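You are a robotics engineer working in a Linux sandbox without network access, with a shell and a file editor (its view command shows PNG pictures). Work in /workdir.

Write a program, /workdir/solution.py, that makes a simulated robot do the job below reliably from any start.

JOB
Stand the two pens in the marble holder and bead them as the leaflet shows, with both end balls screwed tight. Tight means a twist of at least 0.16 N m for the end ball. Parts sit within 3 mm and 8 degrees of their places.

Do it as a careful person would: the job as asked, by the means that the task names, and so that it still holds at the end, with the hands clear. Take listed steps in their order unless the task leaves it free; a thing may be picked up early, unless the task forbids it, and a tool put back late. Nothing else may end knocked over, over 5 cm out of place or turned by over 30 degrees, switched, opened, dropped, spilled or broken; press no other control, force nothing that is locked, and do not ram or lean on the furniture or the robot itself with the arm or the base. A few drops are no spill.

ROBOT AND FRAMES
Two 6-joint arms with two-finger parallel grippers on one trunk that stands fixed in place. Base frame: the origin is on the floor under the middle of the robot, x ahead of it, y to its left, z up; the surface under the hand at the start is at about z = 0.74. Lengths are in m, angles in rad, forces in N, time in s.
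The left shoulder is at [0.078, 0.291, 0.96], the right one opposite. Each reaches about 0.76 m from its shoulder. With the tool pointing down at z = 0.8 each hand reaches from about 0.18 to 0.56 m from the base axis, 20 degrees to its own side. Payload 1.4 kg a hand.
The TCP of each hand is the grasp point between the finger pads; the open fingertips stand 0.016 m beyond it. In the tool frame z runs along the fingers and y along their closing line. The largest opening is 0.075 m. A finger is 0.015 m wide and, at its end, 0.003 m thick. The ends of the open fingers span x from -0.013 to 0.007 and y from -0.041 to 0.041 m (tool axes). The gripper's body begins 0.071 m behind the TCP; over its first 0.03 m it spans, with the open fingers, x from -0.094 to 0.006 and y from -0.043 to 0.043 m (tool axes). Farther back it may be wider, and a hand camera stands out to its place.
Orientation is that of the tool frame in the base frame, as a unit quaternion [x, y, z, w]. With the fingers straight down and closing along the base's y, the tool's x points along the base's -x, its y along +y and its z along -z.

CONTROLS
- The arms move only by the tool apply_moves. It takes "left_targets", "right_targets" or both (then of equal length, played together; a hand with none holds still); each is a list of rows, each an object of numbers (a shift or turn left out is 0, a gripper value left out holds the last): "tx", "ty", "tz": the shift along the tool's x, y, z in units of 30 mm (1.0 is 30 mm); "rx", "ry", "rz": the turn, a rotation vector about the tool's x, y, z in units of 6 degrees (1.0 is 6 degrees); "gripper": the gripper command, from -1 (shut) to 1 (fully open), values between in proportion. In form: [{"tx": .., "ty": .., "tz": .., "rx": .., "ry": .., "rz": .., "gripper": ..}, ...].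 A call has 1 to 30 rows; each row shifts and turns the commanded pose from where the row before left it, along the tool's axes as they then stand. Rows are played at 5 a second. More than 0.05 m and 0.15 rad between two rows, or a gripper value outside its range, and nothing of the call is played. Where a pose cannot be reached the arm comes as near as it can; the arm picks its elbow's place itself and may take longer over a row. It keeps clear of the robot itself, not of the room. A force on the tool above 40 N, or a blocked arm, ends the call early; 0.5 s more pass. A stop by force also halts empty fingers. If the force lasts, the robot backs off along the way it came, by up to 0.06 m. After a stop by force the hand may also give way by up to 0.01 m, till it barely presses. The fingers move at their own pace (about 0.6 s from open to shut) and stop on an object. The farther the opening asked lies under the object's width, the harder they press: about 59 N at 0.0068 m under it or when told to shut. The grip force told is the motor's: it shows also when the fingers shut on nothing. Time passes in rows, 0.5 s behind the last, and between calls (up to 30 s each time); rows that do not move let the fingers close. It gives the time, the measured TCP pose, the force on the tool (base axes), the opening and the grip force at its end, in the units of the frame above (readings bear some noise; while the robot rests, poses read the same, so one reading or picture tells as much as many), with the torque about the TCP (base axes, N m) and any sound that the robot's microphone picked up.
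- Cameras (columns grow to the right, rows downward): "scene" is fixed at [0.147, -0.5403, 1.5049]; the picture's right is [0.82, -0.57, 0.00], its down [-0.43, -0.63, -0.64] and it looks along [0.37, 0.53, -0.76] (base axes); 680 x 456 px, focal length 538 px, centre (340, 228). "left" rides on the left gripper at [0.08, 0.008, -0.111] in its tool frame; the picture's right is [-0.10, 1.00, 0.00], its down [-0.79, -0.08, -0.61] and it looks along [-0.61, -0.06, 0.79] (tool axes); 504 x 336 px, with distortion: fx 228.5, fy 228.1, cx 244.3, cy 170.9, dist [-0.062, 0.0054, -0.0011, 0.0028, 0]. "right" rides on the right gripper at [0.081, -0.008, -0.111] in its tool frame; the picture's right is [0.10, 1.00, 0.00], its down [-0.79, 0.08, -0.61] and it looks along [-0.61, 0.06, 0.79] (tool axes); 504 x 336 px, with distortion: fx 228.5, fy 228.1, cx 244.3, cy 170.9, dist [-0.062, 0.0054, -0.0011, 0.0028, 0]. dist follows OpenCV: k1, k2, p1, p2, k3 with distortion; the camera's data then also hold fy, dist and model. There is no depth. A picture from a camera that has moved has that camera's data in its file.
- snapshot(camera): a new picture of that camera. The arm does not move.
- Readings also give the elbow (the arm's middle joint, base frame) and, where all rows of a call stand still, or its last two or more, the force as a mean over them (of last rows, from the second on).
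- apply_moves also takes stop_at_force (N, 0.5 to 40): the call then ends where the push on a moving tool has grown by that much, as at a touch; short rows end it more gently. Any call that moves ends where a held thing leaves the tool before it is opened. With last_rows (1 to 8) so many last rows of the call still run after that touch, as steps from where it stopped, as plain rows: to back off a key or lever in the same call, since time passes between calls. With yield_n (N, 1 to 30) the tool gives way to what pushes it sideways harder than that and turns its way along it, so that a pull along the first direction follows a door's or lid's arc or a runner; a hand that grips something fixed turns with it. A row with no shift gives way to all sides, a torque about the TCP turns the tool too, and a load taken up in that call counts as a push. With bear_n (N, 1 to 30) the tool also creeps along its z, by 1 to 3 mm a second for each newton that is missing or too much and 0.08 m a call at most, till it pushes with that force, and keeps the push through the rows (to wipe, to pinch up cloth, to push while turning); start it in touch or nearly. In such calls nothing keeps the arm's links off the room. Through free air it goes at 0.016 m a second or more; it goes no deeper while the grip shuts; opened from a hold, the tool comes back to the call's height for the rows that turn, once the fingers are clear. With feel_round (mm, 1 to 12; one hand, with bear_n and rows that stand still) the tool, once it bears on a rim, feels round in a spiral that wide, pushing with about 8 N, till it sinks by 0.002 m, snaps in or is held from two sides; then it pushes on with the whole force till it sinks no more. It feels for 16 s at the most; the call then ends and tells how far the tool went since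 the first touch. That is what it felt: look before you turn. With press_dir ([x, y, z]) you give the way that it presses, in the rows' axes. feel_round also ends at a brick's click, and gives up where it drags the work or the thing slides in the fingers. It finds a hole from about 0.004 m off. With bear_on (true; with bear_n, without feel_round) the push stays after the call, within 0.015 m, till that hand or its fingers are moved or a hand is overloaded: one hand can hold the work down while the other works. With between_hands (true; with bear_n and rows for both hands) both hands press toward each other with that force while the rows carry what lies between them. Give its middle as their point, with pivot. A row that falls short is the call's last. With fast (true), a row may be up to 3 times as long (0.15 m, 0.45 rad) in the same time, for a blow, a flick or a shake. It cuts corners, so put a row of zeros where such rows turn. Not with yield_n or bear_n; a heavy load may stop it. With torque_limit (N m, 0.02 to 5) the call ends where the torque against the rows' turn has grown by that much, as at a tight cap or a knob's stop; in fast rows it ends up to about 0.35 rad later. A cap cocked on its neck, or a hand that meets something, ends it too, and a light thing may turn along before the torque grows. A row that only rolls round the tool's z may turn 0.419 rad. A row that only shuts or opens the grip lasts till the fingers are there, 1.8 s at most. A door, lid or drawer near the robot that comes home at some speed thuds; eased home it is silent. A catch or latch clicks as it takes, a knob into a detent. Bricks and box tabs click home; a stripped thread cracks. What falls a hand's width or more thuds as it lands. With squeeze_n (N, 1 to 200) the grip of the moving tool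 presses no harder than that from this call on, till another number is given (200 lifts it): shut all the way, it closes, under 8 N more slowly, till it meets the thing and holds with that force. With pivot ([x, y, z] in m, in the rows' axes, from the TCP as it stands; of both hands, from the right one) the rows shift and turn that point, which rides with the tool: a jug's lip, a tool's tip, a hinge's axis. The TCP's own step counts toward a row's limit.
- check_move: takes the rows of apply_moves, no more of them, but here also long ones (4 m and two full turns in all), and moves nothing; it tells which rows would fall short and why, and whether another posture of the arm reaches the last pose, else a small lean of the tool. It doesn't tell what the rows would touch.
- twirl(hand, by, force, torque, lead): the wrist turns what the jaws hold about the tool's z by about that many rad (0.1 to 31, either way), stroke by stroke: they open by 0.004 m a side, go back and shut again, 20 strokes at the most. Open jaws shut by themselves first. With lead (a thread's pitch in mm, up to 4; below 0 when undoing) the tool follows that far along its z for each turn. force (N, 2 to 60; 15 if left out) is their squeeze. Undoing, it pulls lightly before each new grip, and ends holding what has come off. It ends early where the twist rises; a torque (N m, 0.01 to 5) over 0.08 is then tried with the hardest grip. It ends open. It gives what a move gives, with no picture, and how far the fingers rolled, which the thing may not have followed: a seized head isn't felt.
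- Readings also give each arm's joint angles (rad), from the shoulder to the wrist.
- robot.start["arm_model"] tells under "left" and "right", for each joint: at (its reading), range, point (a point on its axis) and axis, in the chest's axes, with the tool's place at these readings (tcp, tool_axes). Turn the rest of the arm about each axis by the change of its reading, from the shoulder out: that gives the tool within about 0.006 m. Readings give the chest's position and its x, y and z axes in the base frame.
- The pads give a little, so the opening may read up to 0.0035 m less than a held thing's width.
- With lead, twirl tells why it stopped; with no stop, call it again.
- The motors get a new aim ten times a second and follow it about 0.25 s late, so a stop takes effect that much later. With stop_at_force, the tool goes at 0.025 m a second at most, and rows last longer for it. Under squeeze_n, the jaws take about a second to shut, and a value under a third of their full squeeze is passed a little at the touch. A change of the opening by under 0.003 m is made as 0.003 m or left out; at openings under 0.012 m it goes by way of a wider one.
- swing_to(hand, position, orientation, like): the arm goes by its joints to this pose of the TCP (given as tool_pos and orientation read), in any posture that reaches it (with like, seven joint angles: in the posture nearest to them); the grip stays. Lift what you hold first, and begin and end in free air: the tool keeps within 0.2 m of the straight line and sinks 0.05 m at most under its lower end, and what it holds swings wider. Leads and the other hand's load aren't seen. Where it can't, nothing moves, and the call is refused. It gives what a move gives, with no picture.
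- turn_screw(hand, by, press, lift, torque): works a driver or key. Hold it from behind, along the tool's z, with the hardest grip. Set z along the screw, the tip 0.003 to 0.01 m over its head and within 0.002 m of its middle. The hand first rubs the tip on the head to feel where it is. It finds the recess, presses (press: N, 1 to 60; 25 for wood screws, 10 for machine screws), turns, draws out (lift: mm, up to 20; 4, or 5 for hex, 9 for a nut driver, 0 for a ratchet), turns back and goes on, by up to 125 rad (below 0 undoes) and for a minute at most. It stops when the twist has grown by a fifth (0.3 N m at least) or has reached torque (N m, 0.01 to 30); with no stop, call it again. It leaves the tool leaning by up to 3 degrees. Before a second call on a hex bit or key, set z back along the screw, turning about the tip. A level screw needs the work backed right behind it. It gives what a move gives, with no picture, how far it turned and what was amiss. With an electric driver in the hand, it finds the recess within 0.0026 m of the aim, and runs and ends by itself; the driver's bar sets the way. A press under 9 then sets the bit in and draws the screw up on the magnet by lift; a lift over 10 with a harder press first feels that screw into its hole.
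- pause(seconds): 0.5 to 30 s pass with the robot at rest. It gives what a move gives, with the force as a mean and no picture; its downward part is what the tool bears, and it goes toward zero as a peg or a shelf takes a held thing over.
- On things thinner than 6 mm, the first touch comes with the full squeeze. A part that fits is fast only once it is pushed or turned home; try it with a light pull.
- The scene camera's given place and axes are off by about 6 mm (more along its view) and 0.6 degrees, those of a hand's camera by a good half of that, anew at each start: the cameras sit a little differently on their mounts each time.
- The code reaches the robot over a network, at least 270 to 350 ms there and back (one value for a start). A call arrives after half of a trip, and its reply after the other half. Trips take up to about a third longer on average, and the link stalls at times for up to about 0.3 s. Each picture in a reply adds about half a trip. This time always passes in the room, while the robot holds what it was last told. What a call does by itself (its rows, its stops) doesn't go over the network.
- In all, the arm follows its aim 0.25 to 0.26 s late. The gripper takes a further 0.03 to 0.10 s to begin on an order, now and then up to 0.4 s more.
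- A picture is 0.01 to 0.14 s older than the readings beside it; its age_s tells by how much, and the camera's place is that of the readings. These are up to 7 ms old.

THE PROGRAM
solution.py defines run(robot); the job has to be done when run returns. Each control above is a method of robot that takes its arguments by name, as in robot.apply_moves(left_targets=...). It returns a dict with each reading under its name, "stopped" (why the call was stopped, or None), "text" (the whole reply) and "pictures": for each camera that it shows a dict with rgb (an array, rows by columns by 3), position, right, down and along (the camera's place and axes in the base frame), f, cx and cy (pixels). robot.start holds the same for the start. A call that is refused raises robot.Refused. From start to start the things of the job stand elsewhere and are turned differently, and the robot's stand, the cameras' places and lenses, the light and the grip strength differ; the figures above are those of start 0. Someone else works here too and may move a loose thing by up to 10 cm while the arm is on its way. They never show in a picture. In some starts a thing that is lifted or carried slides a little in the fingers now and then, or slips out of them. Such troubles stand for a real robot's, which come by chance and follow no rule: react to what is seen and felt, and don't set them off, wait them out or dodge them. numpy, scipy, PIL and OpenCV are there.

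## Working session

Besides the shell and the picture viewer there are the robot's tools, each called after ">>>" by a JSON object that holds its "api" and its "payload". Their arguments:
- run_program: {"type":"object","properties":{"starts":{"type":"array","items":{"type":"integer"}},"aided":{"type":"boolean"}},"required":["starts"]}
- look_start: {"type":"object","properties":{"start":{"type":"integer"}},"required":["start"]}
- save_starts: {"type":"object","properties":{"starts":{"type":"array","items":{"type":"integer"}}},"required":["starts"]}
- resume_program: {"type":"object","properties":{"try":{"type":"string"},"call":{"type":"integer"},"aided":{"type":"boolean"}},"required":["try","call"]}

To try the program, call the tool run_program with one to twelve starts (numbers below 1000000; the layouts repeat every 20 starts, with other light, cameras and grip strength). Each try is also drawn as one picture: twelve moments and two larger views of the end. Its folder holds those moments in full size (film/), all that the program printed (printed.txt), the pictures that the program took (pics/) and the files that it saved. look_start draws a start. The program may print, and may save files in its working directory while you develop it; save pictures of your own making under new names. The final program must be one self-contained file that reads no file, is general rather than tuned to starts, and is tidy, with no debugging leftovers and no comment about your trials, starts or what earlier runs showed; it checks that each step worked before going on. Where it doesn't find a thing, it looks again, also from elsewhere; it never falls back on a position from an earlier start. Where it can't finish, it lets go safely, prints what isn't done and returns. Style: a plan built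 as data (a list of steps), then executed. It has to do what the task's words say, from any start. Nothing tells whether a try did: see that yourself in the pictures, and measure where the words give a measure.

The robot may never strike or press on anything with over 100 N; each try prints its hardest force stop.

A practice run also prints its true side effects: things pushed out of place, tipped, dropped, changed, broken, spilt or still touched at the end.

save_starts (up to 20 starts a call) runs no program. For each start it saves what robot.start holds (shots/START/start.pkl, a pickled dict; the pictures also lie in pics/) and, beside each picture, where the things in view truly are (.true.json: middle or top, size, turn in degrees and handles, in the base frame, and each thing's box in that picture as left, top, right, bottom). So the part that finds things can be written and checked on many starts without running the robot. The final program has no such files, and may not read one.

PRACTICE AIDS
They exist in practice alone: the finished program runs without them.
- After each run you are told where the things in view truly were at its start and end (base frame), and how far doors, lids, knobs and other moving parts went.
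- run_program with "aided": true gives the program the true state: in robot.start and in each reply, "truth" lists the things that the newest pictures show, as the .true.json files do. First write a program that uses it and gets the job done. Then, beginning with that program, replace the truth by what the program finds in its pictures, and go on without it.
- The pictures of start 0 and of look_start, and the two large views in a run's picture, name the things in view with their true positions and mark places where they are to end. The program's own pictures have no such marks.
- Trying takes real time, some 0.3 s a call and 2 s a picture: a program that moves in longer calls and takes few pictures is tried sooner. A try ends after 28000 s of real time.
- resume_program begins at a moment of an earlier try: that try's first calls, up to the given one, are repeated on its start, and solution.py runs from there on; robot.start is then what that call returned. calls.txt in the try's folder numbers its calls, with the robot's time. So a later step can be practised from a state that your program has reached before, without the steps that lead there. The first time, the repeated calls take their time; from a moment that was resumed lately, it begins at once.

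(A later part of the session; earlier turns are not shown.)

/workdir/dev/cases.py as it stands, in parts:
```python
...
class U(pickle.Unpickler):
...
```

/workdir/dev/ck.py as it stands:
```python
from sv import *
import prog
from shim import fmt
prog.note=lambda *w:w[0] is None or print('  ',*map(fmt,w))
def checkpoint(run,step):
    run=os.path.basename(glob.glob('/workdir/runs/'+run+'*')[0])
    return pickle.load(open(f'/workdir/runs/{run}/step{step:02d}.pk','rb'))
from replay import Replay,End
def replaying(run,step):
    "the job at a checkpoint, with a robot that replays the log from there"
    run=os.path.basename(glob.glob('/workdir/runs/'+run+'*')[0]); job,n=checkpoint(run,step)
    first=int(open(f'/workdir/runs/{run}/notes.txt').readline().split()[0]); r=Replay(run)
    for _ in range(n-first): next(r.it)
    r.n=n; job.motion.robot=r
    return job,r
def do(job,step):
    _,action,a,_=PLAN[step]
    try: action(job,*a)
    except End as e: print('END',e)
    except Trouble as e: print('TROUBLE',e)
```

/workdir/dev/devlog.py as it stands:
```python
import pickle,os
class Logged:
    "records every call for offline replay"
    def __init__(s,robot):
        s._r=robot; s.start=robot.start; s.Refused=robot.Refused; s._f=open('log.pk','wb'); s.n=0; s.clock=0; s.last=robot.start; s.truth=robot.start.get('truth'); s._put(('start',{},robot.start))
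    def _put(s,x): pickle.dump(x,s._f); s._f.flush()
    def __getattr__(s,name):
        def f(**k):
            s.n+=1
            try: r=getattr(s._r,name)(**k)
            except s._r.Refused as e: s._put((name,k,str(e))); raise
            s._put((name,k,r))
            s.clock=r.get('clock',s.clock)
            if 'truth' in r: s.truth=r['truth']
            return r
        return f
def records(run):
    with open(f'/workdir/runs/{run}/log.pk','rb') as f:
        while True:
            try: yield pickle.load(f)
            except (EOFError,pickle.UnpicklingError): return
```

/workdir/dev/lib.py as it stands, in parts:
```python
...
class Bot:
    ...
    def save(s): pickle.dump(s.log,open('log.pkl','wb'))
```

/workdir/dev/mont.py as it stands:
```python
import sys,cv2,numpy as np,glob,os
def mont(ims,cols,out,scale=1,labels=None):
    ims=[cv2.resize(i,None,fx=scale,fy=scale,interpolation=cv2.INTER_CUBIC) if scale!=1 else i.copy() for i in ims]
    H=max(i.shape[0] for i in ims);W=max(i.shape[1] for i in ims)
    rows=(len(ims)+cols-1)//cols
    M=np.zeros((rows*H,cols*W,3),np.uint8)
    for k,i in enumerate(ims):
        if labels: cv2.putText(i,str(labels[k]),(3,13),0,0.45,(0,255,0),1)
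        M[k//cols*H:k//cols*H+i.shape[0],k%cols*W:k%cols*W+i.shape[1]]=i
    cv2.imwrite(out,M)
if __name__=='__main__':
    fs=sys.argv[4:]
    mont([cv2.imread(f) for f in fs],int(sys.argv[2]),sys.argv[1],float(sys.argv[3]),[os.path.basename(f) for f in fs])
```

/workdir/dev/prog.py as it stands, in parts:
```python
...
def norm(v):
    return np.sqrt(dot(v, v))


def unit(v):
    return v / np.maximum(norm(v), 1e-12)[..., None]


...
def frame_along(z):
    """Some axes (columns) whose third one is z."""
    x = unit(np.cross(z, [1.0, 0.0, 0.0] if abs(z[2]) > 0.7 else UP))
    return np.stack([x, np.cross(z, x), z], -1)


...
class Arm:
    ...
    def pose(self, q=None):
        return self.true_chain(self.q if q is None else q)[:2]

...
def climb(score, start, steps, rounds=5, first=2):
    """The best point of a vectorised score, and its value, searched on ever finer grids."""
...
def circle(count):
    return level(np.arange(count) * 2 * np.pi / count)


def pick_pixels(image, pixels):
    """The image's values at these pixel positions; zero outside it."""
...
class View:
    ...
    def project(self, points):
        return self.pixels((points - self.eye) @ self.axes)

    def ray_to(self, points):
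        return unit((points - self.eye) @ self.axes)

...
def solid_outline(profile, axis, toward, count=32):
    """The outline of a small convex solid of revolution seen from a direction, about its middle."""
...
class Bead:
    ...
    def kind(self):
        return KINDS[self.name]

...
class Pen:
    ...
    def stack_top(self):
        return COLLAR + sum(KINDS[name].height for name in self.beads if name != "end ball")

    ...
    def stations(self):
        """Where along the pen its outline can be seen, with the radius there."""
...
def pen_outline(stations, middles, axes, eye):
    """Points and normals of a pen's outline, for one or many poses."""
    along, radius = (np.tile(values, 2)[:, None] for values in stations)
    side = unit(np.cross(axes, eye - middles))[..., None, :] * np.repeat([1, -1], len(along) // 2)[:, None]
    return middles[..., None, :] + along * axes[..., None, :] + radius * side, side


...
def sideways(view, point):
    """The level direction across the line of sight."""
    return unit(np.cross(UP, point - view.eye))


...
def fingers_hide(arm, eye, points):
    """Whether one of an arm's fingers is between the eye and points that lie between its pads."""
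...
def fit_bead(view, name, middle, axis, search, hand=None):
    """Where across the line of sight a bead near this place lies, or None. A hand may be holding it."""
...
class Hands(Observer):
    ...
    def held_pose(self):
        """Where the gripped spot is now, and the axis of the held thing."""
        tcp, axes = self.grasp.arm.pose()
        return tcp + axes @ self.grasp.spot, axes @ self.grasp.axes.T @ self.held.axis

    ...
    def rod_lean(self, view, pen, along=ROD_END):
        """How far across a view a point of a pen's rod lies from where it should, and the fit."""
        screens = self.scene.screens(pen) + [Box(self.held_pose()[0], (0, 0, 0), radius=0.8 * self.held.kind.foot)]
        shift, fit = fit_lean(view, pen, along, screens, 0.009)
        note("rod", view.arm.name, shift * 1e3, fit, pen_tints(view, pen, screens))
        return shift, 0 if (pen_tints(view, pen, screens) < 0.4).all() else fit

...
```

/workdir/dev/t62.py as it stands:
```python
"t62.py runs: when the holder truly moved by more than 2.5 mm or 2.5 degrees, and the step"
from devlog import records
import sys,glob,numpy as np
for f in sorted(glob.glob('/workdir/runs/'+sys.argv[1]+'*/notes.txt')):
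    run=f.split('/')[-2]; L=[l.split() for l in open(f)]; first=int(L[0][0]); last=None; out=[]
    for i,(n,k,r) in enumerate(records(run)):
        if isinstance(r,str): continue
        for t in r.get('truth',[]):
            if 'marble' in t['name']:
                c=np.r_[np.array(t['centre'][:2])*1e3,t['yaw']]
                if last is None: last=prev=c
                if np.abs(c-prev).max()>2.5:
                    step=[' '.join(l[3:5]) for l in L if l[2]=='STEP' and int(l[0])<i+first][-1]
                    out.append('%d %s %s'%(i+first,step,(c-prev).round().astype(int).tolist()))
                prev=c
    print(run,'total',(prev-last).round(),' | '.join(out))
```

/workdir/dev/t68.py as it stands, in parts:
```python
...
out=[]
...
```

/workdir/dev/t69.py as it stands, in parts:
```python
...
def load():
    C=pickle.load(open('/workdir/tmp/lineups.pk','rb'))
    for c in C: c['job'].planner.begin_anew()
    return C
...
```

```bash
cd /workdir/dev; awk '$1>=408 && $1<=462' ../runs/049_start165/notes.txt | cut -c1-130; cat pics.py; cat cases.py
```

```text
408 719 rod right 1.13 0.421 [0.667 1 1 1]
409 719 rod left -7.69 0.405 [1 1 1 1]
409 719 DOUBT
412 726 track [-2.1 1 5] 0.466
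412 726 watched 0.665 0.249 29.9 1
419 743 bead white disc right 1 0.365 1 [-0.728 -0.456 -0.713]
419 743 rod right -1.58 0.471 [1 0.8 0.6 0.867]
419 743 bead white disc left 0.594 0.497 1 [-3.7 0.4 1]
419 743 rod left 7.91 0.46 [1 1 1 1]
419 743 line up [12.4 6.4 1.6]
422 746 bead white disc right 1 0.37 1 [-0.663 -0.465 -0.686]
422 746 rod right 0 0.426 [1 0.667 0.533 0.8]
422 746 bead white disc left 0.594 0.501 1 [-2.4 0.2 2.5]
422 746 rod left 7.8 0.452 [1 1 1 1]
422 746 line up [-2.2 2 -1.2]
425 748 bead white disc right 1 0.384 1 [-0.696 -0.544 -0.739]
425 748 rod right -0.972 0.434 [1 0.667 0.467 0.733]
425 748 bead white disc left 0.594 0.512 1 [-3.4 0.2 1.4]
425 748 rod left 7.76 0.454 [1 1 1 1]
425 748 line up [1.2 -0.6 1]
428 753 before [0.3 0 -5] [0.867 0.499 -0]
429 755 stopped stopped in row 3 (right hand): the force on the tool changed by as much as was asked; the commanded pose now lies 
430 757 stopped stopped in row 3 (right hand): the force on the tool changed by as much as was asked; the commanded pose now lies 
431 758 lowered 0.532 [1.2 -0.3 1.5] [0.4 -0.3 -35.5]
432 758 bead white disc right 1 0.303 1 [2.1 -3.5 -0.3]
432 758 rod right -0.458 0.428 [1 0.667 0.467 0.8]
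433 758 bead white disc left 0.531 0.559 0 [-3.1 -0.2 1.7]
433 758 rod left 6.58 0.474 [1 1 1 1]
433 758 unmoved 5.16 nan
435 761 bead white disc right 1 0.346 1 [-1.1 0.8 -0.3]
435 761 rod right -2.25 0.475 [0.667 1 0.933 0.933]
436 761 bead white disc left 0.531 0.584 0 [-2.9 -0.2 1.4]
436 761 rod left 6.71 0.458 [1 1 1 1]
436 761 moved 4.48 nan [-0.2 -5 -0] [-6.8 1 -1.4]
437 763 CAUGHT 0 forced white disc -4.79
440 765 bead white disc right 1 0.383 1 [-0.725 -0.385 -0.687]
440 765 rod right -1.88 0.431 [1 0.733 0.533 0.867]
440 765 bead white disc left 0.594 0.506 0 [-4.7 0.3 1.6]
440 765 rod left 7.03 0.447 [1 1 1 1]
440 765 line up [0.5 -2.1 -0.1]
443 767 bead white disc right 1 0.378 1 [-0.632 -0.562 -0.706]
443 767 rod right -1.56 0.427 [0.667 1 0.733 0.933]
443 767 bead white disc left 0.594 0.508 0 [-4.3 0.3 2.1]
443 767 rod left 7.1 0.438 [1 1 1 1]
443 767 line up [-0 0.5 -1.5]
445 771 before [-0.3 -0.3 -5] [0.867 0.499 -0]
446 773 lowered 0.124 [-0.7 -0.3 2.3] [-0 -0.6 -35.9]
447 773 bead white disc right 1 0.338 1 [-0.553 -0.4 -0.572]
447 773 rod right -1.45 0.464 [1 0.933 0.867 0.933]
448 773 bead white disc left 0.531 0.534 0 [-3.1 -0 1.4]
448 773 rod left 4.68 0.491 [1 1 1 1]
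448 773 unmoved 0.498 nan
450 776 bead white disc right 1 0.364 0.969 [-0.853 -0.433 -0.796]
450 776 rod right 0.557 0.458 [1 0.933 0.867 1]
451 776 bead white disc left 0.531 0.548 0 [-2.9 -0.1 1.8]
451 776 rod left 5.36 0.5 [1 1 1 1]
451 776 moved -2.47 nan [0.4 4.9 1.8] [8.5 1.1 0.2]
453 779 CAUGHT 1 free white disc -5.35
457 783 confirm left [1 1 1 1 1] False
457 783 CHECKPOINT 11 cpu 58
457 783 STEP thread gold pink round 4
462 794 examined pink round [0.464 0.253 0.758] [0 0 1] 0.164 2
"pics.py out cols scale run:call[,call..] ...: montage of logged snapshots, turned upright"
import sys,cv2; from mont import mont; from devlog import records
import numpy as np,glob,os
ims=[];lab=[]
for a in sys.argv[4:]:
    run,calls=a.split(':'); run=os.path.basename(glob.glob('/workdir/runs/'+run+'*')[0]); calls=[int(c) for c in calls.split(',')]
    first=int(open(f'/workdir/runs/{run}/notes.txt').readline().split()[0])
    for i,(n,k,r) in enumerate(records(run)):
        if i+first in calls and n=='snapshot': ims.append(np.ascontiguousarray(r['pictures'][k['camera']]['rgb'][::-1,::-1,::-1])); lab.append(f"{run} {i+first} {k['camera']}")
mont(ims,int(sys.argv[2]),'/workdir/tmp/'+sys.argv[1],float(sys.argv[3]),lab)
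from ck import *
class U(pickle.Unpickler):
    def persistent_load(s,i): return None
def cases(pat,who=None):
    for f in sorted(glob.glob('/workdir/runs/'+pat+'*/case*.pk')):
        c=U(open(f,'rb')).load()
        if who is None or c['who'] in who:
            c['id']=f.split('/')[-2][-8:].replace('start','')+':'+str(int(f[-7:-3])); c['view'].__dict__.pop('sharp',None); yield c
```

```bash
cd /workdir/dev; cat > zoom.py <<'E'
"zoom.py cols half run:call,call ...: crops round the working hand's spot (or the pen's stack), turned upright"
from cases import *
ims=[];lab=[]; half=int(sys.argv[2])
for a in sys.argv[3:]:
    run,calls=a.split(':'); d=glob.glob('/workdir/runs/'+run+'*')[0]
    for call in calls.split(','):
        c=U(open(f'{d}/case{int(call):04d}.pk','rb')).load(); job,v=c['job'],c['view']
        if job.held: p=job.held_pose()[0]-0.012*UP
        else: pen=job.scene.pens[c['step'][0]]; p=pen.at(pen.stack_top())
        x,y=v.project(p); S=330/(2*half)
        M=np.array([[-S,0,165+S*x],[0,-S,165+S*y]],float)
        ims.append(cv2.warpAffine(np.ascontiguousarray(v.rgb[...,::-1]),M,(330,330),flags=cv2.INTER_CUBIC)); lab.append(f"{run[-3:]} {call} {v.arm.name}")
mont(ims,int(sys.argv[1]),'/workdir/tmp/a.png',1,lab)
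E
ls ../runs/049_start165/case04[0-5]*; python3 zoom.py 5 40 049_start165:409,419,422,425,433,440,443,448,451,457
```

```text
../runs/049_start165/case0400.pk
../runs/049_start165/case0408.pk
../runs/049_start165/case0409.pk
../runs/049_start165/case0418.pk
../runs/049_start165/case0419.pk
../runs/049_start165/case0421.pk
../runs/049_start165/case0422.pk
../runs/049_start165/case0424.pk
../runs/049_start165/case0425.pk
../runs/049_start165/case0432.pk
../runs/049_start165/case0433.pk
../runs/049_start165/case0435.pk
../runs/049_start165/case0436.pk
../runs/049_start165/case0439.pk
../runs/049_start165/case0440.pk
../runs/049_start165/case0442.pk
../runs/049_start165/case0443.pk
../runs/049_start165/case0447.pk
../runs/049_start165/case0448.pk
../runs/049_start165/case0450.pk
../runs/049_start165/case0451.pk
../runs/049_start165/case0457.pk
```

View /workdir/tmp/a.png

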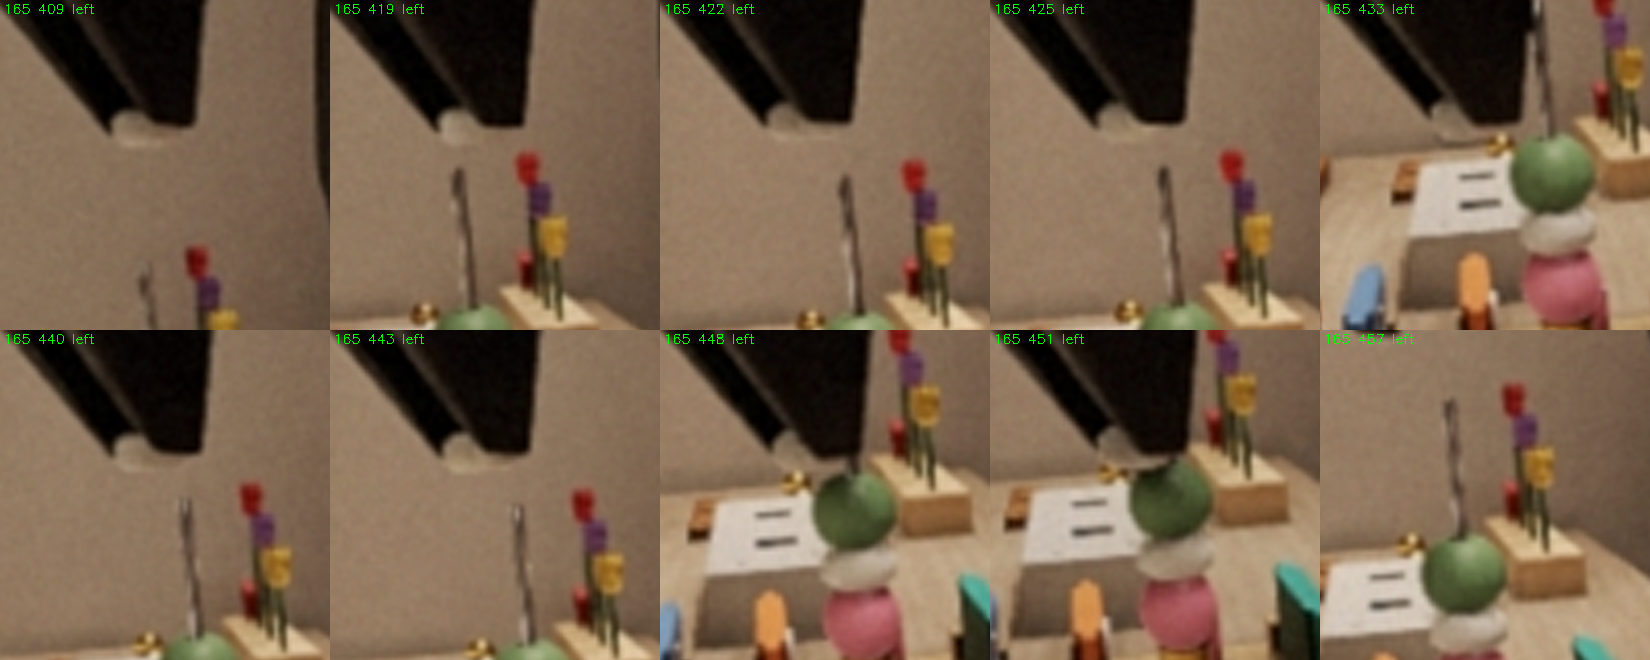

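```bash
cd /workdir/dev; python3 t62.py 049 2>&1 | cut -c1-170; grep -E "track|holder|shift|hardship|line up" ../runs/049_start165/notes.txt | awk '$1<420' | cut -c1-120 | head -70
```

```text
049_start162 total [1. 0. 0.] 
049_start165 total [-18.   5.  15.] 57 bring_holder_in_reach [-11, 4, 10] | 58 bring_holder_in_reach [-8, 0, 5]
049_start173 total [0. 1. 0.] 
049_start176 total [-21. -18.  28.] 76 bring_holder_in_reach [-1, 1, 3] | 77 bring_holder_in_reach [-5, 3, 5] | 78 bring_holder_in_reach [-7, 2, 6] | 79 bring_holder_in_r
44 79 holder [0.492 -0.266 -0.642] 0.365 0.208 0.2 0.192
44 79 holder [0.494 -0.266 -0.641] 0.414 0.228 0.221 0.21 0.415
44 79 STEP check_holder
47 109 track [-0.3 1 1.6] 0.471
47 109 STEP bring_holder_in_reach
47 109 hardship 20.9
47 109 shift (array([-2.99999315e-02, -6.40910814e-05,  2.79252680e-01]), np.float64(1.6397686511301686))
51 120 track [0.3 -0.1 1.8] 0.375
53 123 track [0.5 -1.7 -3] 0.352
63 147 track [2.1 6.1 45.4] 0.171
69 157 holder [0.476 -0.262 -0.378] 0.427 0.251 0.231 0.273 0.27
91 206 track [-1.4 1.4 9.8] 0.338
91 206 line up [0.9 1.5 -0.8]
119 258 track [-1.3 1.5 10.5] 0.421
119 258 line up [0.431 0.613 0.775]
124 263 track [-0.9 1.4 6.7] 0.411
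124 263 line up [-0.253 0.909 -0.64]
187 398 line up [-1.2 1.5 -0.9]
190 400 line up [0.2 1.2 1.5]
204 415 line up [2.9 2.5 -0.6]
207 417 line up [0.428 -0.302 -0.159]
254 490 line up [8.8 9.2 -1.8]
257 493 line up [0.3 1.2 0.8]
273 510 line up [-9.2 -8.4 -0.8]
276 513 line up [0.2 -1.1 0.6]
284 521 line up [-0.373 0.117 0.541]
324 585 line up [1.6 0.4 -0.5]
327 588 line up [1.2 -0.2 0.9]
341 602 line up [-2.4 4.5 0.7]
344 605 line up [0.797 0.245 0.667]
412 726 track [-2.1 1 5] 0.466
419 743 line up [12.4 6.4 1.6]
```

```bash
cd /workdir/dev; cat ../src/p3_calib.py; sed -n 120,183p ../src/p2a_view.py
```

```text
# ----------------------------------------------------------------------------------------------
# Calibration
# ----------------------------------------------------------------------------------------------


@dataclass(eq=False)
class Mark:
    """A point of the scene that pictures are tied to, with where it is expected and how surely."""
    place: np.ndarray
    expected: np.ndarray
    spread: tuple
    sightings: list = field(default_factory=list)


class Calibration:
    """Fits the arms' errors and the places of the marks to everything that has been sighted."""

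    def __init__(self, arms):
        self.arms = arms
        self.views = []
        self.marks = []
        self.size = 2 * len(ERROR_SPREAD)

    def sight(self, views, rays, points):
        """Arm.sight for rays from pictures of both arms."""
        miss, by_point = np.zeros((len(rays), 2)), np.zeros((len(rays), 2, 3))
        by_error = np.zeros((len(rays), 2, 2, len(ERROR_SPREAD)))
        for i, arm in enumerate(self.arms):
            own = np.array([view.arm is arm for view in views])
            if own.any():
                miss[own], by_point[own], by_error[own, :, i] = arm.sight(
                    np.array([view.q for view in views])[own], rays[own], points[own])
        return miss, by_point, by_error.reshape(len(rays), 2, -1)

    def correct(self, matrix, slope):
        """One Gauss-Newton step. The first unknowns are the errors; the steps of the others are returned."""
        spread = np.tile(ERROR_SPREAD, 2)
        matrix[:self.size, :self.size] += np.diag(spread**-2)
        slope[:self.size] += np.concatenate([a.error - a.expected_error for a in self.arms]) / spread**2
        step = -np.linalg.solve(matrix, slope)
        for arm, part in zip(self.arms, np.split(step[:self.size], 2)):
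            arm.error += part
        for view in self.views:
            view.place()
        return step[self.size:]

    def bootstrap(self, views):
        """Draw blobs of like tone from different pictures together, and make marks of them."""
        found = [(view, *blob) for view in views for blob in zip(*find_blobs(view))]
        owners, rays, tones, strengths = (np.array(column) for column in zip(*found))
        trust = np.minimum(strengths, 0.3)**2
        alike = (np.exp(-(norm((tones[:, None] - tones) * [1, 1, 0.5]) / 0.25)**2)
                 * np.sqrt(np.outer(trust, trust)) / 0.09 * (owners[:, None] != owners))
        for radius in np.geomspace(0.035, 0.003, 25):
            ways = np.array([view.axes @ ray for view, ray in zip(owners, rays)])
            eyes = np.array([view.eye for view in owners])
            ground = eyes + ways * ((0.752 - eyes[:, 2]) / ways[:, 2])[:, None]
            _, by_point, by_error = self.sight(owners, rays, ground)
            moves = -np.linalg.solve(by_point[..., :2], by_error)
            pull = alike * np.exp(-0.5 * (norm(ground[:, None] - ground) / radius)**2)
            shared = pull / np.sqrt(np.outer(pull.sum(1) + 1, pull.sum(1) + 1))
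            web = (np.diag(shared.sum(1)) - shared) / radius**2
            self.correct(sum(moves[:, k].T @ web @ moves[:, k] for k in (0, 1)),
                         sum(moves[:, k].T @ web @ ground[:, k] for k in (0, 1)))
        free = np.ones(len(ground), bool)
        for seed in np.argsort(-pull.sum(1)):
            group = np.flatnonzero(free & (alike[seed] > 0.03) & (norm(ground - ground[seed]) < 0.007))
            if free[seed] and len(group) >= 3:
                group = np.r_[seed, group]
                free[norm(ground - ground[seed]) < 0.012] = False
                place = ground[group].mean(0)
                self.marks.append(Mark(place, place, (0.03, 0.03, 0.008),
                                       [(owners[i], rays[i], 1.0) for i in group[1:]]))
        return self.adjust(6)

    def adjust(self, rounds=2):
        """Bundle adjustment, robust to wrong sightings. Returns the median miss in pixels."""
        index, views, rays, spread = (np.array(column) for column in zip(*(
            (i, *sighting) for i, mark in enumerate(self.marks) for sighting in mark.sightings)))
        expected = np.array([mark.expected for mark in self.marks])
        firmness = np.ravel([mark.spread for mark in self.marks])**-2
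        for _ in range(rounds):
            places = np.array([mark.place for mark in self.marks])
            miss, by_point, by_error = self.sight(views, rays, places[index])
            by_marks = np.zeros((len(rays), 2, len(places), 3))
            by_marks[np.arange(len(rays)), :, index] = by_point
            weight = 1 / np.hypot(spread * PIXEL, norm(miss) / 1.5)
            rows = np.dstack([by_error, by_marks.reshape(len(rays), 2, -1)]) * weight[:, None, None]
            rows = rows.reshape(2 * len(rays), -1)
            matrix, slope = rows.T @ rows, rows.T @ (miss * weight[:, None]).ravel()
            matrix[self.size:, self.size:] += np.diag(firmness)
            slope[self.size:] += (places - expected).ravel() * firmness
            for mark, step in zip(self.marks, self.correct(matrix, slope).reshape(-1, 3)):
                mark.place = mark.place + step
        return np.median(norm(miss)) / PIXEL
    @cached_property
    def sharp(self):
        return self.tones(0.6)

    def forget(self):
        """Drop the picture itself; the readings stay for the calibration."""
        for name in ("rgb", "open_area", "clear_area", "sharp"):
            self.__dict__.pop(name, None)


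def fit_mount(views):
    """How far the camera sits from its given place, told by the outline of the open fingers."""
    view = views[0]
    point, lens = view.arm.mount_read
    share = np.linspace(0.05, 0.95, 10)[:, None]
    edges, outward = [], []
    for side in (1, -1):
        corners = (FINGER_OUTLINE + [0, view.width / 2, 0]) * [1, side, 1] - point
        for a, b in zip(corners, corners[1:]):
            along = unit(view.pixels(b @ lens) - view.pixels(a @ lens))
            edges += list(a + share * (b - a))
            outward += [side * along[::-1] * [-1, 1]] * len(share)
    backdrop = np.percentile([v.rgb.mean(-1) for v in views], 70, axis=0).astype(np.float32)
    shift = np.zeros(3)
    for blur, step, reach in ((3.0, 0.002, 7), (1.0, 0.0005, 3)):
        slope = np.dstack(np.gradient(cv2.GaussianBlur(backdrop, (0, 0), blur))[::-1])
        shift = climb(lambda shifts: dot(pick_pixels(slope, view.pixels((edges - shifts[:, None]) @ lens)),
                                         outward).mean(-1), shift, [step] * 3, 3, reach)[0]
    return shift


def edge_score(view, points, normals, gap=1.0, weights=1.0, paired=False):
    """How sharply the tone changes across an outline, given as points and normals in space.

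    If its two halves are paired as the sides of something long, the weaker side counts for both.
    """
    rays = points - view.eye
    across = normals - rays * (dot(normals, rays) / dot(rays, rays))[..., None]
    across = unit(across) * (norm(rays) * PIXEL * gap)[..., None]
    inner, outer = (pick_pixels(view.sharp, view.project(points + way)) for way in (-across, across))
    step = norm(inner - outer)
    if paired:
        step = 0.2 * step + 0.8 * np.minimum(step, np.roll(step, step.shape[-1] // 2, -1))
    return (weights * step / (step + 0.2)).mean(-1)


def solid_outline(profile, axis, toward, count=32):
    """The outline of a small convex solid of revolution seen from a direction, about its middle."""
    ways = circle(count) @ frame_along(toward).T
    along = (axis @ ways.T)[..., None]
    support = (along * profile[:, 0] + np.sqrt(np.maximum(1 - along**2, 0)) * profile[:, 1]).max(-1)
    reach = support[..., None, :] / np.maximum(ways @ ways.T, 1e-3)
    return reach.min(-1)[..., None] * ways, ways[reach.argmin(-1)]


def measure(view, middle, outline, search, weights=1.0):
    """Shift an outline across the line of sight to where it fits best. Gives that place and the fit."""
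    points, normals = outline
    across = frame_along(unit(view.eye - middle))[:, :2].T
    step = 0.7 * PIXEL * norm(view.eye - middle)
    shift, fit = climb(lambda shifts: edge_score(
        view, middle + (shifts @ across)[:, None] + points, normals, weights=weights),
        [0, 0], [step, step], 2, int(search / step) + 1)
    return middle + shift @ across, fit
```

```bash
cd /workdir/dev; cat t70.py; cat t68.py; cat t69.py
```

```text
"t70.py ids: zoomed line-up pictures with the fitted bead and pen"
from t69 import *
from mont import mont
import cv2
C={c['id']:c for c in load()}; ims=[]
for i in sys.argv[1:]:
    c=C[i]; job,v=c['job'],c['view']; pen=job.scene.pens[c['step'][0]]; arm=job.grasp.arm; held,axis=job.held_pose(); side=sideways(v,held)
    mid=fit_bead(v,job.held.name,held,axis,0.004,arm); shift,fit=job.rod_lean(v,pen)
    Z=4; p=v.project(pen.at(0.04)); x0,y0=int(p[0])-35,int(p[1])-75
    im=cv2.resize(cv2.copyMakeBorder(v.rgb[...,::-1],100,100,100,100,0)[y0+100:y0+250,x0+100:x0+170],None,fx=Z,fy=Z,interpolation=cv2.INTER_CUBIC)
    def dot_(P,col,r=1):
        for q in np.atleast_2d(v.project(P)): cv2.circle(im,tuple(((q-[x0,y0]+.5)*Z).astype(int).tolist()),r,col,-1)
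    if mid is not None:
        pts=solid_outline(job.held.kind.profile,axis,unit(v.eye-held))[0]; dot_((mid+pts)[~fingers_hide(arm,v.eye,held+pts)],(0,255,0))
    dot_(pen.at(ROD_END+0.003)+shift*side,(0,0,255),2); dot_(pen.at(np.array([[ROD_END+0.005],[-0.035]])),(255,255,0),2)
    ims.append(np.ascontiguousarray(im[::-1,::-1]))
mont(ims,6,'/workdir/tmp/a.png',1.0,sys.argv[1:])
"collects the line-up pictures of beads with the tool place at which the threading then worked"
from cases import *
prog.note=lambda *a:None
out=[]
for d in sorted(glob.glob('/workdir/runs/04[567]*/notes.txt')):
    run=d.split('/')[-2]; L=[l.split() for l in open(d)]; L=[l for l in L if l and l[0].isdigit()]; first=int(L[0][0])
    spans=[]; start=None; before=None
    for l in L:
        if l[2]=='watched': start=int(l[0]); before=None; tries=[]
        if l[2]=='before': before=int(l[0]); tries.append(before)
        if l[2]=='confirm' and before and start: spans.append((start,before,list(tries))); before=None
    want={t for s in spans for t in s[2]}; reads={}
    for i,(n,k,r) in enumerate(records(run)):
        if n=='apply_moves' and not isinstance(r,str): last={k:v for k,v in r.items() if k!='pictures'}
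        if i+first in want: reads[i+first]=last
    for c in cases(run,('line_up',)):
        n=int(c['id'].split(':')[1]); job=c['job']
        s=[s for s in spans if s[0]<=n<=s[1]]
        if not s or not isinstance(job.held,Bead): continue
        arm=job.grasp.arm; q=arm.q.copy(); w=arm.width; arm.read(reads[s[0][1]]); good=job.held_pose()[0]; arm.q=q; arm.width=w
        job.calibration.views=[]; job.calibration.marks=[]
        for b in job.scene.beads: b.mark.sightings=[]
        job.held.mark.sightings=[]
        c.update(good=good,run=run,n=n,span=s[0],tryno=sum(t<n for t in s[0][2])); c['view'].__dict__.pop('open_area',None); c['view'].__dict__.pop('clear_area',None); c['truth']=None
        out.append(c)
    print(run,len(out),flush=True)
pickle.dump(out,open('/workdir/tmp/lineups.pk','wb'))
"errors of the line-up measures against where the threading worked"
from cases import *
prog.note=lambda *a:None
def load():
    C=pickle.load(open('/workdir/tmp/lineups.pk','rb'))
    for c in C: c['job'].planner.begin_anew()
    return C
def errs(c):
    job,v=c['job'],c['view']; pen=job.scene.pens[c['step'][0]]; arm=job.grasp.arm; held=job.held_pose()[0]; side=sideways(v,held)
    mid=fit_bead(v,job.held.name,*job.held_pose(),0.004,arm); shift,fit=job.rod_lean(v,pen); v.__dict__.pop('sharp',None); v.__dict__.pop('open_area',None); v.__dict__.pop('clear_area',None)
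    prior=dot(pen.at(ROD_END)-c['good'],side)
    if mid is None: return [v.arm is arm,prior*1e3,np.nan,np.nan,shift*1e3,fit,np.nan]
    b=dot(mid-held,side)
    return [v.arm is arm,prior*1e3,b*1e3,(mid-held)[2]*1e3,shift*1e3,fit,(prior+shift-b)*1e3]
if __name__=='__main__':
    C=load(); E=np.array([errs(c) for c in C],float); np.save('/workdir/tmp/E.npy',E)
    bad=np.array([(c['run'],c['span'][1]) in(('047_start145',231),('047_start153',227)) for c in C])
    for own in(1,0):
        e=E[(E[:,0]==own)&~bad]; print('own' if own else 'watch',len(e),'none',np.isnan(e[:,6]).sum(),'lowfit',(e[:,5]<0.2).sum())
        for k,nm in((1,'prior'),(2,'bead side'),(3,'bead z'),(4,'rod'),(6,'err')): print('  ',nm,np.nanpercentile(np.abs(e[:,k]),[50,80,90,95,99,100]).round(1))
    seen=set()
    for c,e in zip(C,E):
        if abs(e[6])>3.0 and e[5]>0.2 and (c['run'],c['span'][1]) not in seen: seen.add((c['run'],c['span'][1])); print(c['id'],c['step'],c['tryno'],len(c['span'][2]),e.round(1))
```

```bash
cd /workdir/dev; cat > t79.py <<'E'
"t79.py run:call,..: zoomed line-up pictures with the predicted (cyan) and fitted (red, green) pen and bead"
from cases import *
prog.note=lambda *a:None
ims=[];lab=[]
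for a in sys.argv[1:]:
  run,calls=a.split(':'); d=glob.glob('/workdir/runs/'+run+'*')[0]
  for call in calls.split(','):
    c=U(open(f'{d}/case{int(call):04d}.pk','rb')).load(); job,v=c['job'],c['view']; v.__dict__.pop('sharp',None)
    pen=job.scene.pens[c['step'][0]]; arm=job.grasp.arm; held,axis=job.held_pose(); side=sideways(v,held)
    mid=fit_bead(v,job.held.name,held,axis,0.004,arm); shift,fit=job.rod_lean(v,pen)
    Z=4; p=v.project(pen.at(0.04)); x0,y0=int(p[0])-35,int(p[1])-90
    im=cv2.resize(cv2.copyMakeBorder(v.rgb[...,::-1],100,100,100,100,0)[y0+100:y0+280,x0+100:x0+170],None,fx=Z,fy=Z,interpolation=cv2.INTER_CUBIC)
    def dot_(P,col,r=1):
        for q in np.atleast_2d(v.project(P)): cv2.circle(im,tuple(((q-[x0,y0]+.5)*Z).astype(int).tolist()),r,col,-1)
    pts=solid_outline(job.held.kind.profile,axis,unit(v.eye-held))[0]; dot_((held+pts)[~fingers_hide(arm,v.eye,held+pts)],(255,255,0))
    if mid is not None: dot_((mid+pts)[~fingers_hide(arm,v.eye,held+pts)],(0,255,0))
    dot_(pen.at(ROD_END+0.003)+shift*side,(0,0,255),3); dot_(pen_outline(pen.stations(),pen.middle,pen.axis,v.eye)[0],(255,255,0),1)
    tcp,axes=arm.pose()
    for sg in(1,-1): dot_(tcp+((FINGER_OUTLINE+[0,arm.width/2,0])*[1,sg,1])@axes.T,(255,0,255),2)
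    ims.append(np.ascontiguousarray(im[::-1,::-1])); lab.append(f'{run[-3:]} {call} {fit:.2f}')
mont(ims,7,'/workdir/tmp/a.png',1.0,lab)
E
python3 t79.py 049_start165:409,419,422,254,273,324,187
```

```text
(no output)
```

View /workdir/tmp/a.png

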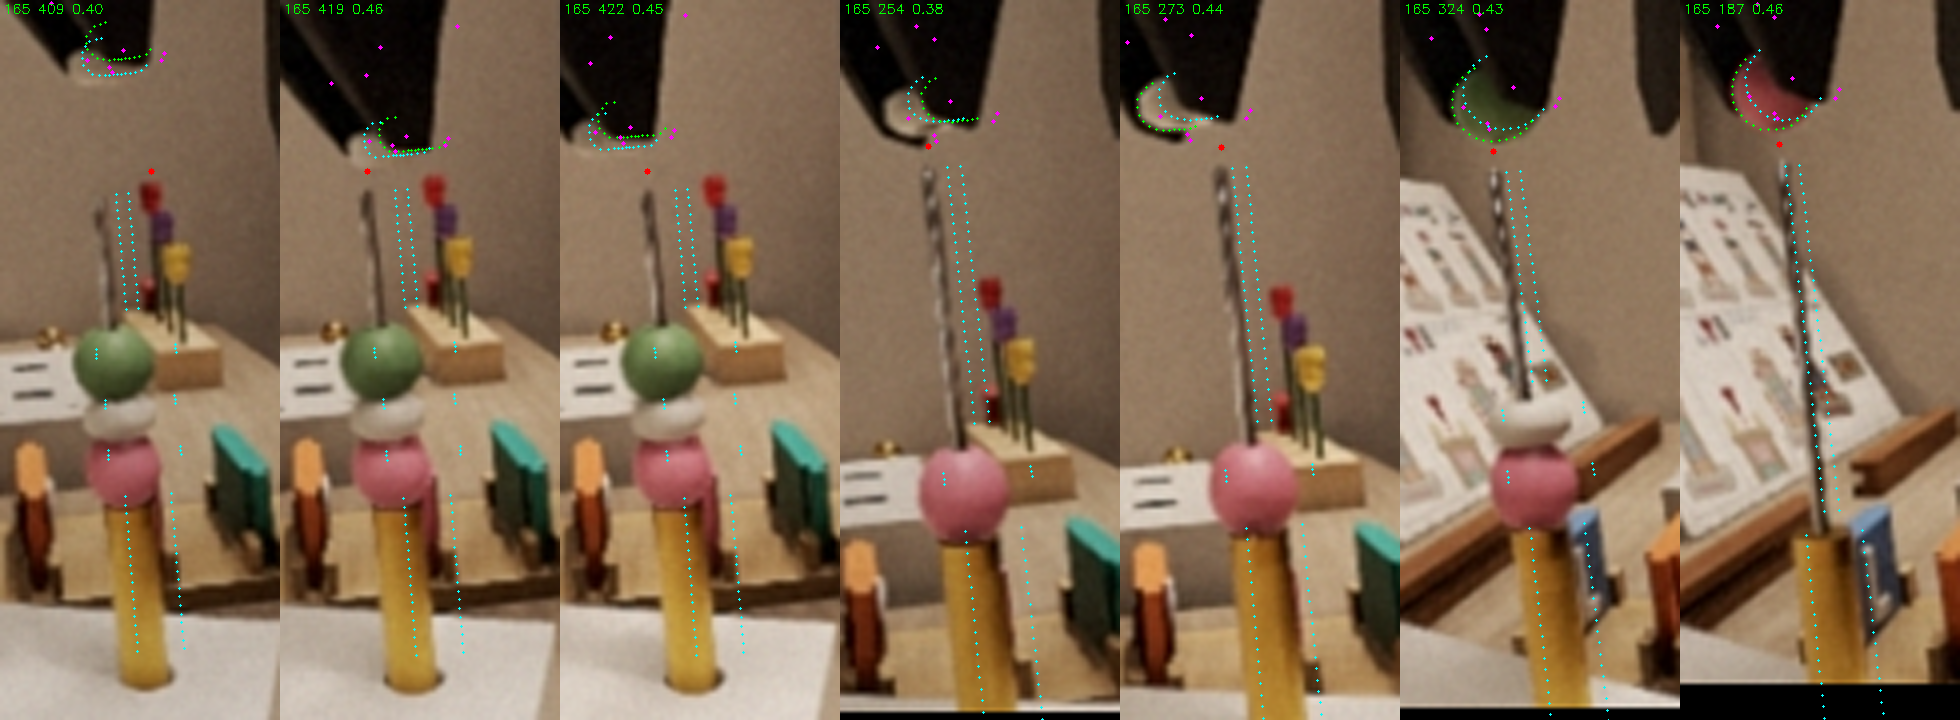

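```bash
cd /workdir/dev; sed -i "s#04\[567\]\*#04[5679]*#" t68.py; python3 t68.py | tail -1; cat > t80.py <<'E'
"fit of the fingers' silhouette in watch views, against the fit of coloured beads"
from t69 import *
import cv2
TIP=np.array([[5.2,0,16],[5.2,3.3,16],[-4.5,0,15.5],[-4.5,2.5,15.5],[5.2,0,-11],[5.2,8.4,-11],[-23,0,-11],[-23,2.5,-11]])/1000
def silhouette(view,arm,TIP=TIP):
    tcp,axes=arm.pose(); toward=frame_along(unit(view.eye-tcp)); across=toward[:,:2]
    fingers=[((TIP+[0,arm.width/2,0])*[1,s,1])@axes.T for s in(1,-1)]
    flat=[(view.ray_to(tcp+f)/view.ray_to(tcp+f)[:,2:])[:,:2].astype(np.float32) for f in fingers]
    hulls=[cv2.convexHull(f,returnPoints=False).ravel() for f in flat]
    P=[];N=[]
    for k,(f,h) in enumerate(zip(fingers,hulls)):
        for i,j in zip(h,np.roll(h,-1)):
            if max(TIP[i,2],TIP[j,2])<0: continue
            n=unit(np.cross(f[j]-f[i],tcp+f[i]-view.eye)); n*=np.sign(dot(n,f[i]-f.mean(0)))
            for t in np.arange(0.0008,norm(f[j]-f[i])-0.0005,0.0015):
                p=tcp+f[i]+t*unit(f[j]-f[i]); r=view.ray_to(p+0.0015*n)
                if cv2.pointPolygonTest(flat[1-k][hulls[1-k]],tuple((r[:2]/r[2]).tolist()),False)<0: P.append(p); N.append(n)
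    return np.array(P),np.array(N)
def fit_fingers(view,arm,TIP=TIP):
    P,N=silhouette(view,arm,TIP); tcp=arm.pose()[0]; across=frame_along(unit(view.eye-tcp))[:,:2].T; px=PIXEL*norm(view.eye-tcp)
    def score(s):
        inner,outer=(pick_pixels(view.sharp,view.project(P+(s@across)[:,None]+k*px*N))[...,2] for k in(-1.2,1.2))
        d=outer-inner
        return (d/(np.abs(d)+0.2)).mean(-1)
    s,fit=climb(score,[0,0],[px,px],3,int(0.012/px))
    return s@across,fit,P
if __name__=='__main__':
    C=[c for c in load() if c['view'].arm is not c['job'].grasp.arm]; out=[]
    for c in C:
        job,v=c['job'],c['view']; arm=job.grasp.arm; held,axis=job.held_pose(); side=sideways(v,held); up=np.cross(unit(v.eye-held),side); up*=np.sign(up[2])
        s,fit,P=fit_fingers(v,arm); mid=fit_bead(v,job.held.name,held,axis,0.004,arm); v.eye=v.eye-s; m2=fit_bead(v,job.held.name,held,axis,0.002,arm); v.eye=v.eye+s
        way=unit(v.eye-held)@arm.pose()[1]; sg=np.sign(dot(side,arm.pose()[1][:,0]))
        out.append([job.held.name=='white disc',fit,dot(s,side)*1e3*sg,dot(s,up)*1e3]+([np.nan]*2 if mid is None else [dot(mid-held,side)*1e3*sg,dot(mid-held,up)*1e3])+([np.nan]*2 if m2 is None else [dot(m2-held,side)*1e3*sg,dot(m2-held,up)*1e3])+[*way])
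        for k in('sharp','open_area','clear_area'): v.__dict__.pop(k,None)
    E=np.array(out); np.save('/workdir/tmp/F.npy',E); pickle.dump([c['id'] for c in C],open('/workdir/tmp/Fid.pk','wb'))
    print(len(E),'fit',np.percentile(E[:,1],[0,1,5,25,50]).round(2))
    for w in(0,1):
        e=E[E[:,0]==w]; print('white' if w else 'coloured',len(e),np.isnan(e[:,4]).sum(),np.isnan(e[:,6]).sum())
        for nm,x in(('hand side',e[:,2]),('hand up',e[:,3]),('bead-hand side',e[:,4]-e[:,2]),('bead-hand up',e[:,5]-e[:,3]),('second side',e[:,6]),('second up',e[:,7])): print('  ',nm,np.nanpercentile(x,[0,1,5,25,50,75,95,99,100]).round(1))
E
python3 t80.py
```

```text
049_start176 2088
1044 fit [0.19 0.22 0.26 0.38 0.45]
coloured 822 7 57
   hand side [-6.2 -4.5 -2.8 -1.2 -0.4  0.7  3.8 11.1 12.1]
   hand up [-11.4  -5.3  -2.8  -1.1  -0.1   0.8   2.9   7.7  12.9]
   bead-hand side [-14.3 -11.7  -3.9  -1.2  -0.3   0.2   1.4   2.2   6.5]
   bead-hand up [-15.4  -7.2  -3.7  -0.7   0.3   1.2   3.8   4.9   9.7]
   second side [-3.2 -3.  -2.5 -1.1 -0.2  0.2  1.2  1.9  2.4]
   second up [-3.3 -3.2 -2.  -0.6  0.3  1.2  2.9  3.2  3.3]
white 222 29 15
   hand side [-9.7 -5.3 -3.8 -1.2 -0.2  0.9  4.6 11.9 12.3]
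   hand up [-8.1 -7.  -2.9 -0.3  0.3  1.2  6.8 10.7 12.6]
   bead-hand side [-13.9 -12.9  -7.6  -2.7  -1.5  -0.5   1.2   8.5   9.1]
   bead-hand up [-14.7 -14.  -11.   -1.3  -0.6   0.4   3.1   5.3   8.4]
   second side [-3.3 -3.  -2.7 -1.9 -1.3 -0.4  1.3  2.8  3.1]
   second up [-3.2 -2.9 -2.4 -1.  -0.4  0.5  2.8  2.9  3.3]
```

```bash
cd /workdir/dev; cat > t81.py <<'E'
from t80 import *
E=np.load('/workdir/tmp/F.npy'); C=[c for c in load() if c['view'].arm is not c['job'].grasp.arm]
d=np.hypot(E[:,4]-E[:,2],E[:,5]-E[:,3]); lo,hi=float(sys.argv[1]),float(sys.argv[2]); seen=set(); ims=[];lab=[]
idx=[i for i in np.random.default_rng(int(sys.argv[3])).permutation(len(C)) if lo<=np.nan_to_num(d[i],nan=99)<hi]
for i in idx:
    c=C[i]
    if (c['run'],c['span'][1]) in seen: continue
    seen.add((c['run'],c['span'][1])); job,v=c['job'],c['view']; arm=job.grasp.arm; held,axis=job.held_pose()
    s,fit,P=fit_fingers(v,arm); mid=fit_bead(v,job.held.name,held,axis,0.004,arm)
    Z=4; p=v.project(held+0.006*UP); x0,y0=int(p[0])-33,int(p[1])-33
    im=cv2.resize(cv2.copyMakeBorder(v.rgb[...,::-1],100,100,100,100,0)[y0+100:y0+166,x0+100:x0+166],None,fx=Z,fy=Z,interpolation=cv2.INTER_CUBIC); im=(255*(im/255.)**0.7).astype(np.uint8)
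    def dot_(P,col,r=1):
        for q in np.atleast_2d(v.project(P)): cv2.circle(im,tuple(((q-[x0,y0]+.5)*Z).astype(int).tolist()),r,col,-1)
    pts=solid_outline(job.held.kind.profile,axis,unit(v.eye-held))[0]; dot_(P+s,(0,0,255)); dot_(held+s,(0,0,255),2)
    if mid is not None: dot_((mid+pts)[~fingers_hide(arm,v.eye,held+pts)],(0,255,0)); dot_(mid,(0,255,0),2)
    ims.append(np.ascontiguousarray(im[::-1,::-1])); lab.append(f"{c['id'][-8:]} {fit:.2f} {d[i]:.0f}")
    if len(ims)==28: break
print(len({(C[i]['run'],C[i]['span'][1]) for i in idx}),len({(c['run'],c['span'][1]) for c in C}))
mont(ims,7,'/workdir/tmp/a.png',1.0,lab)
E
python3 t81.py 4 100 0
```

```text
60 284
```

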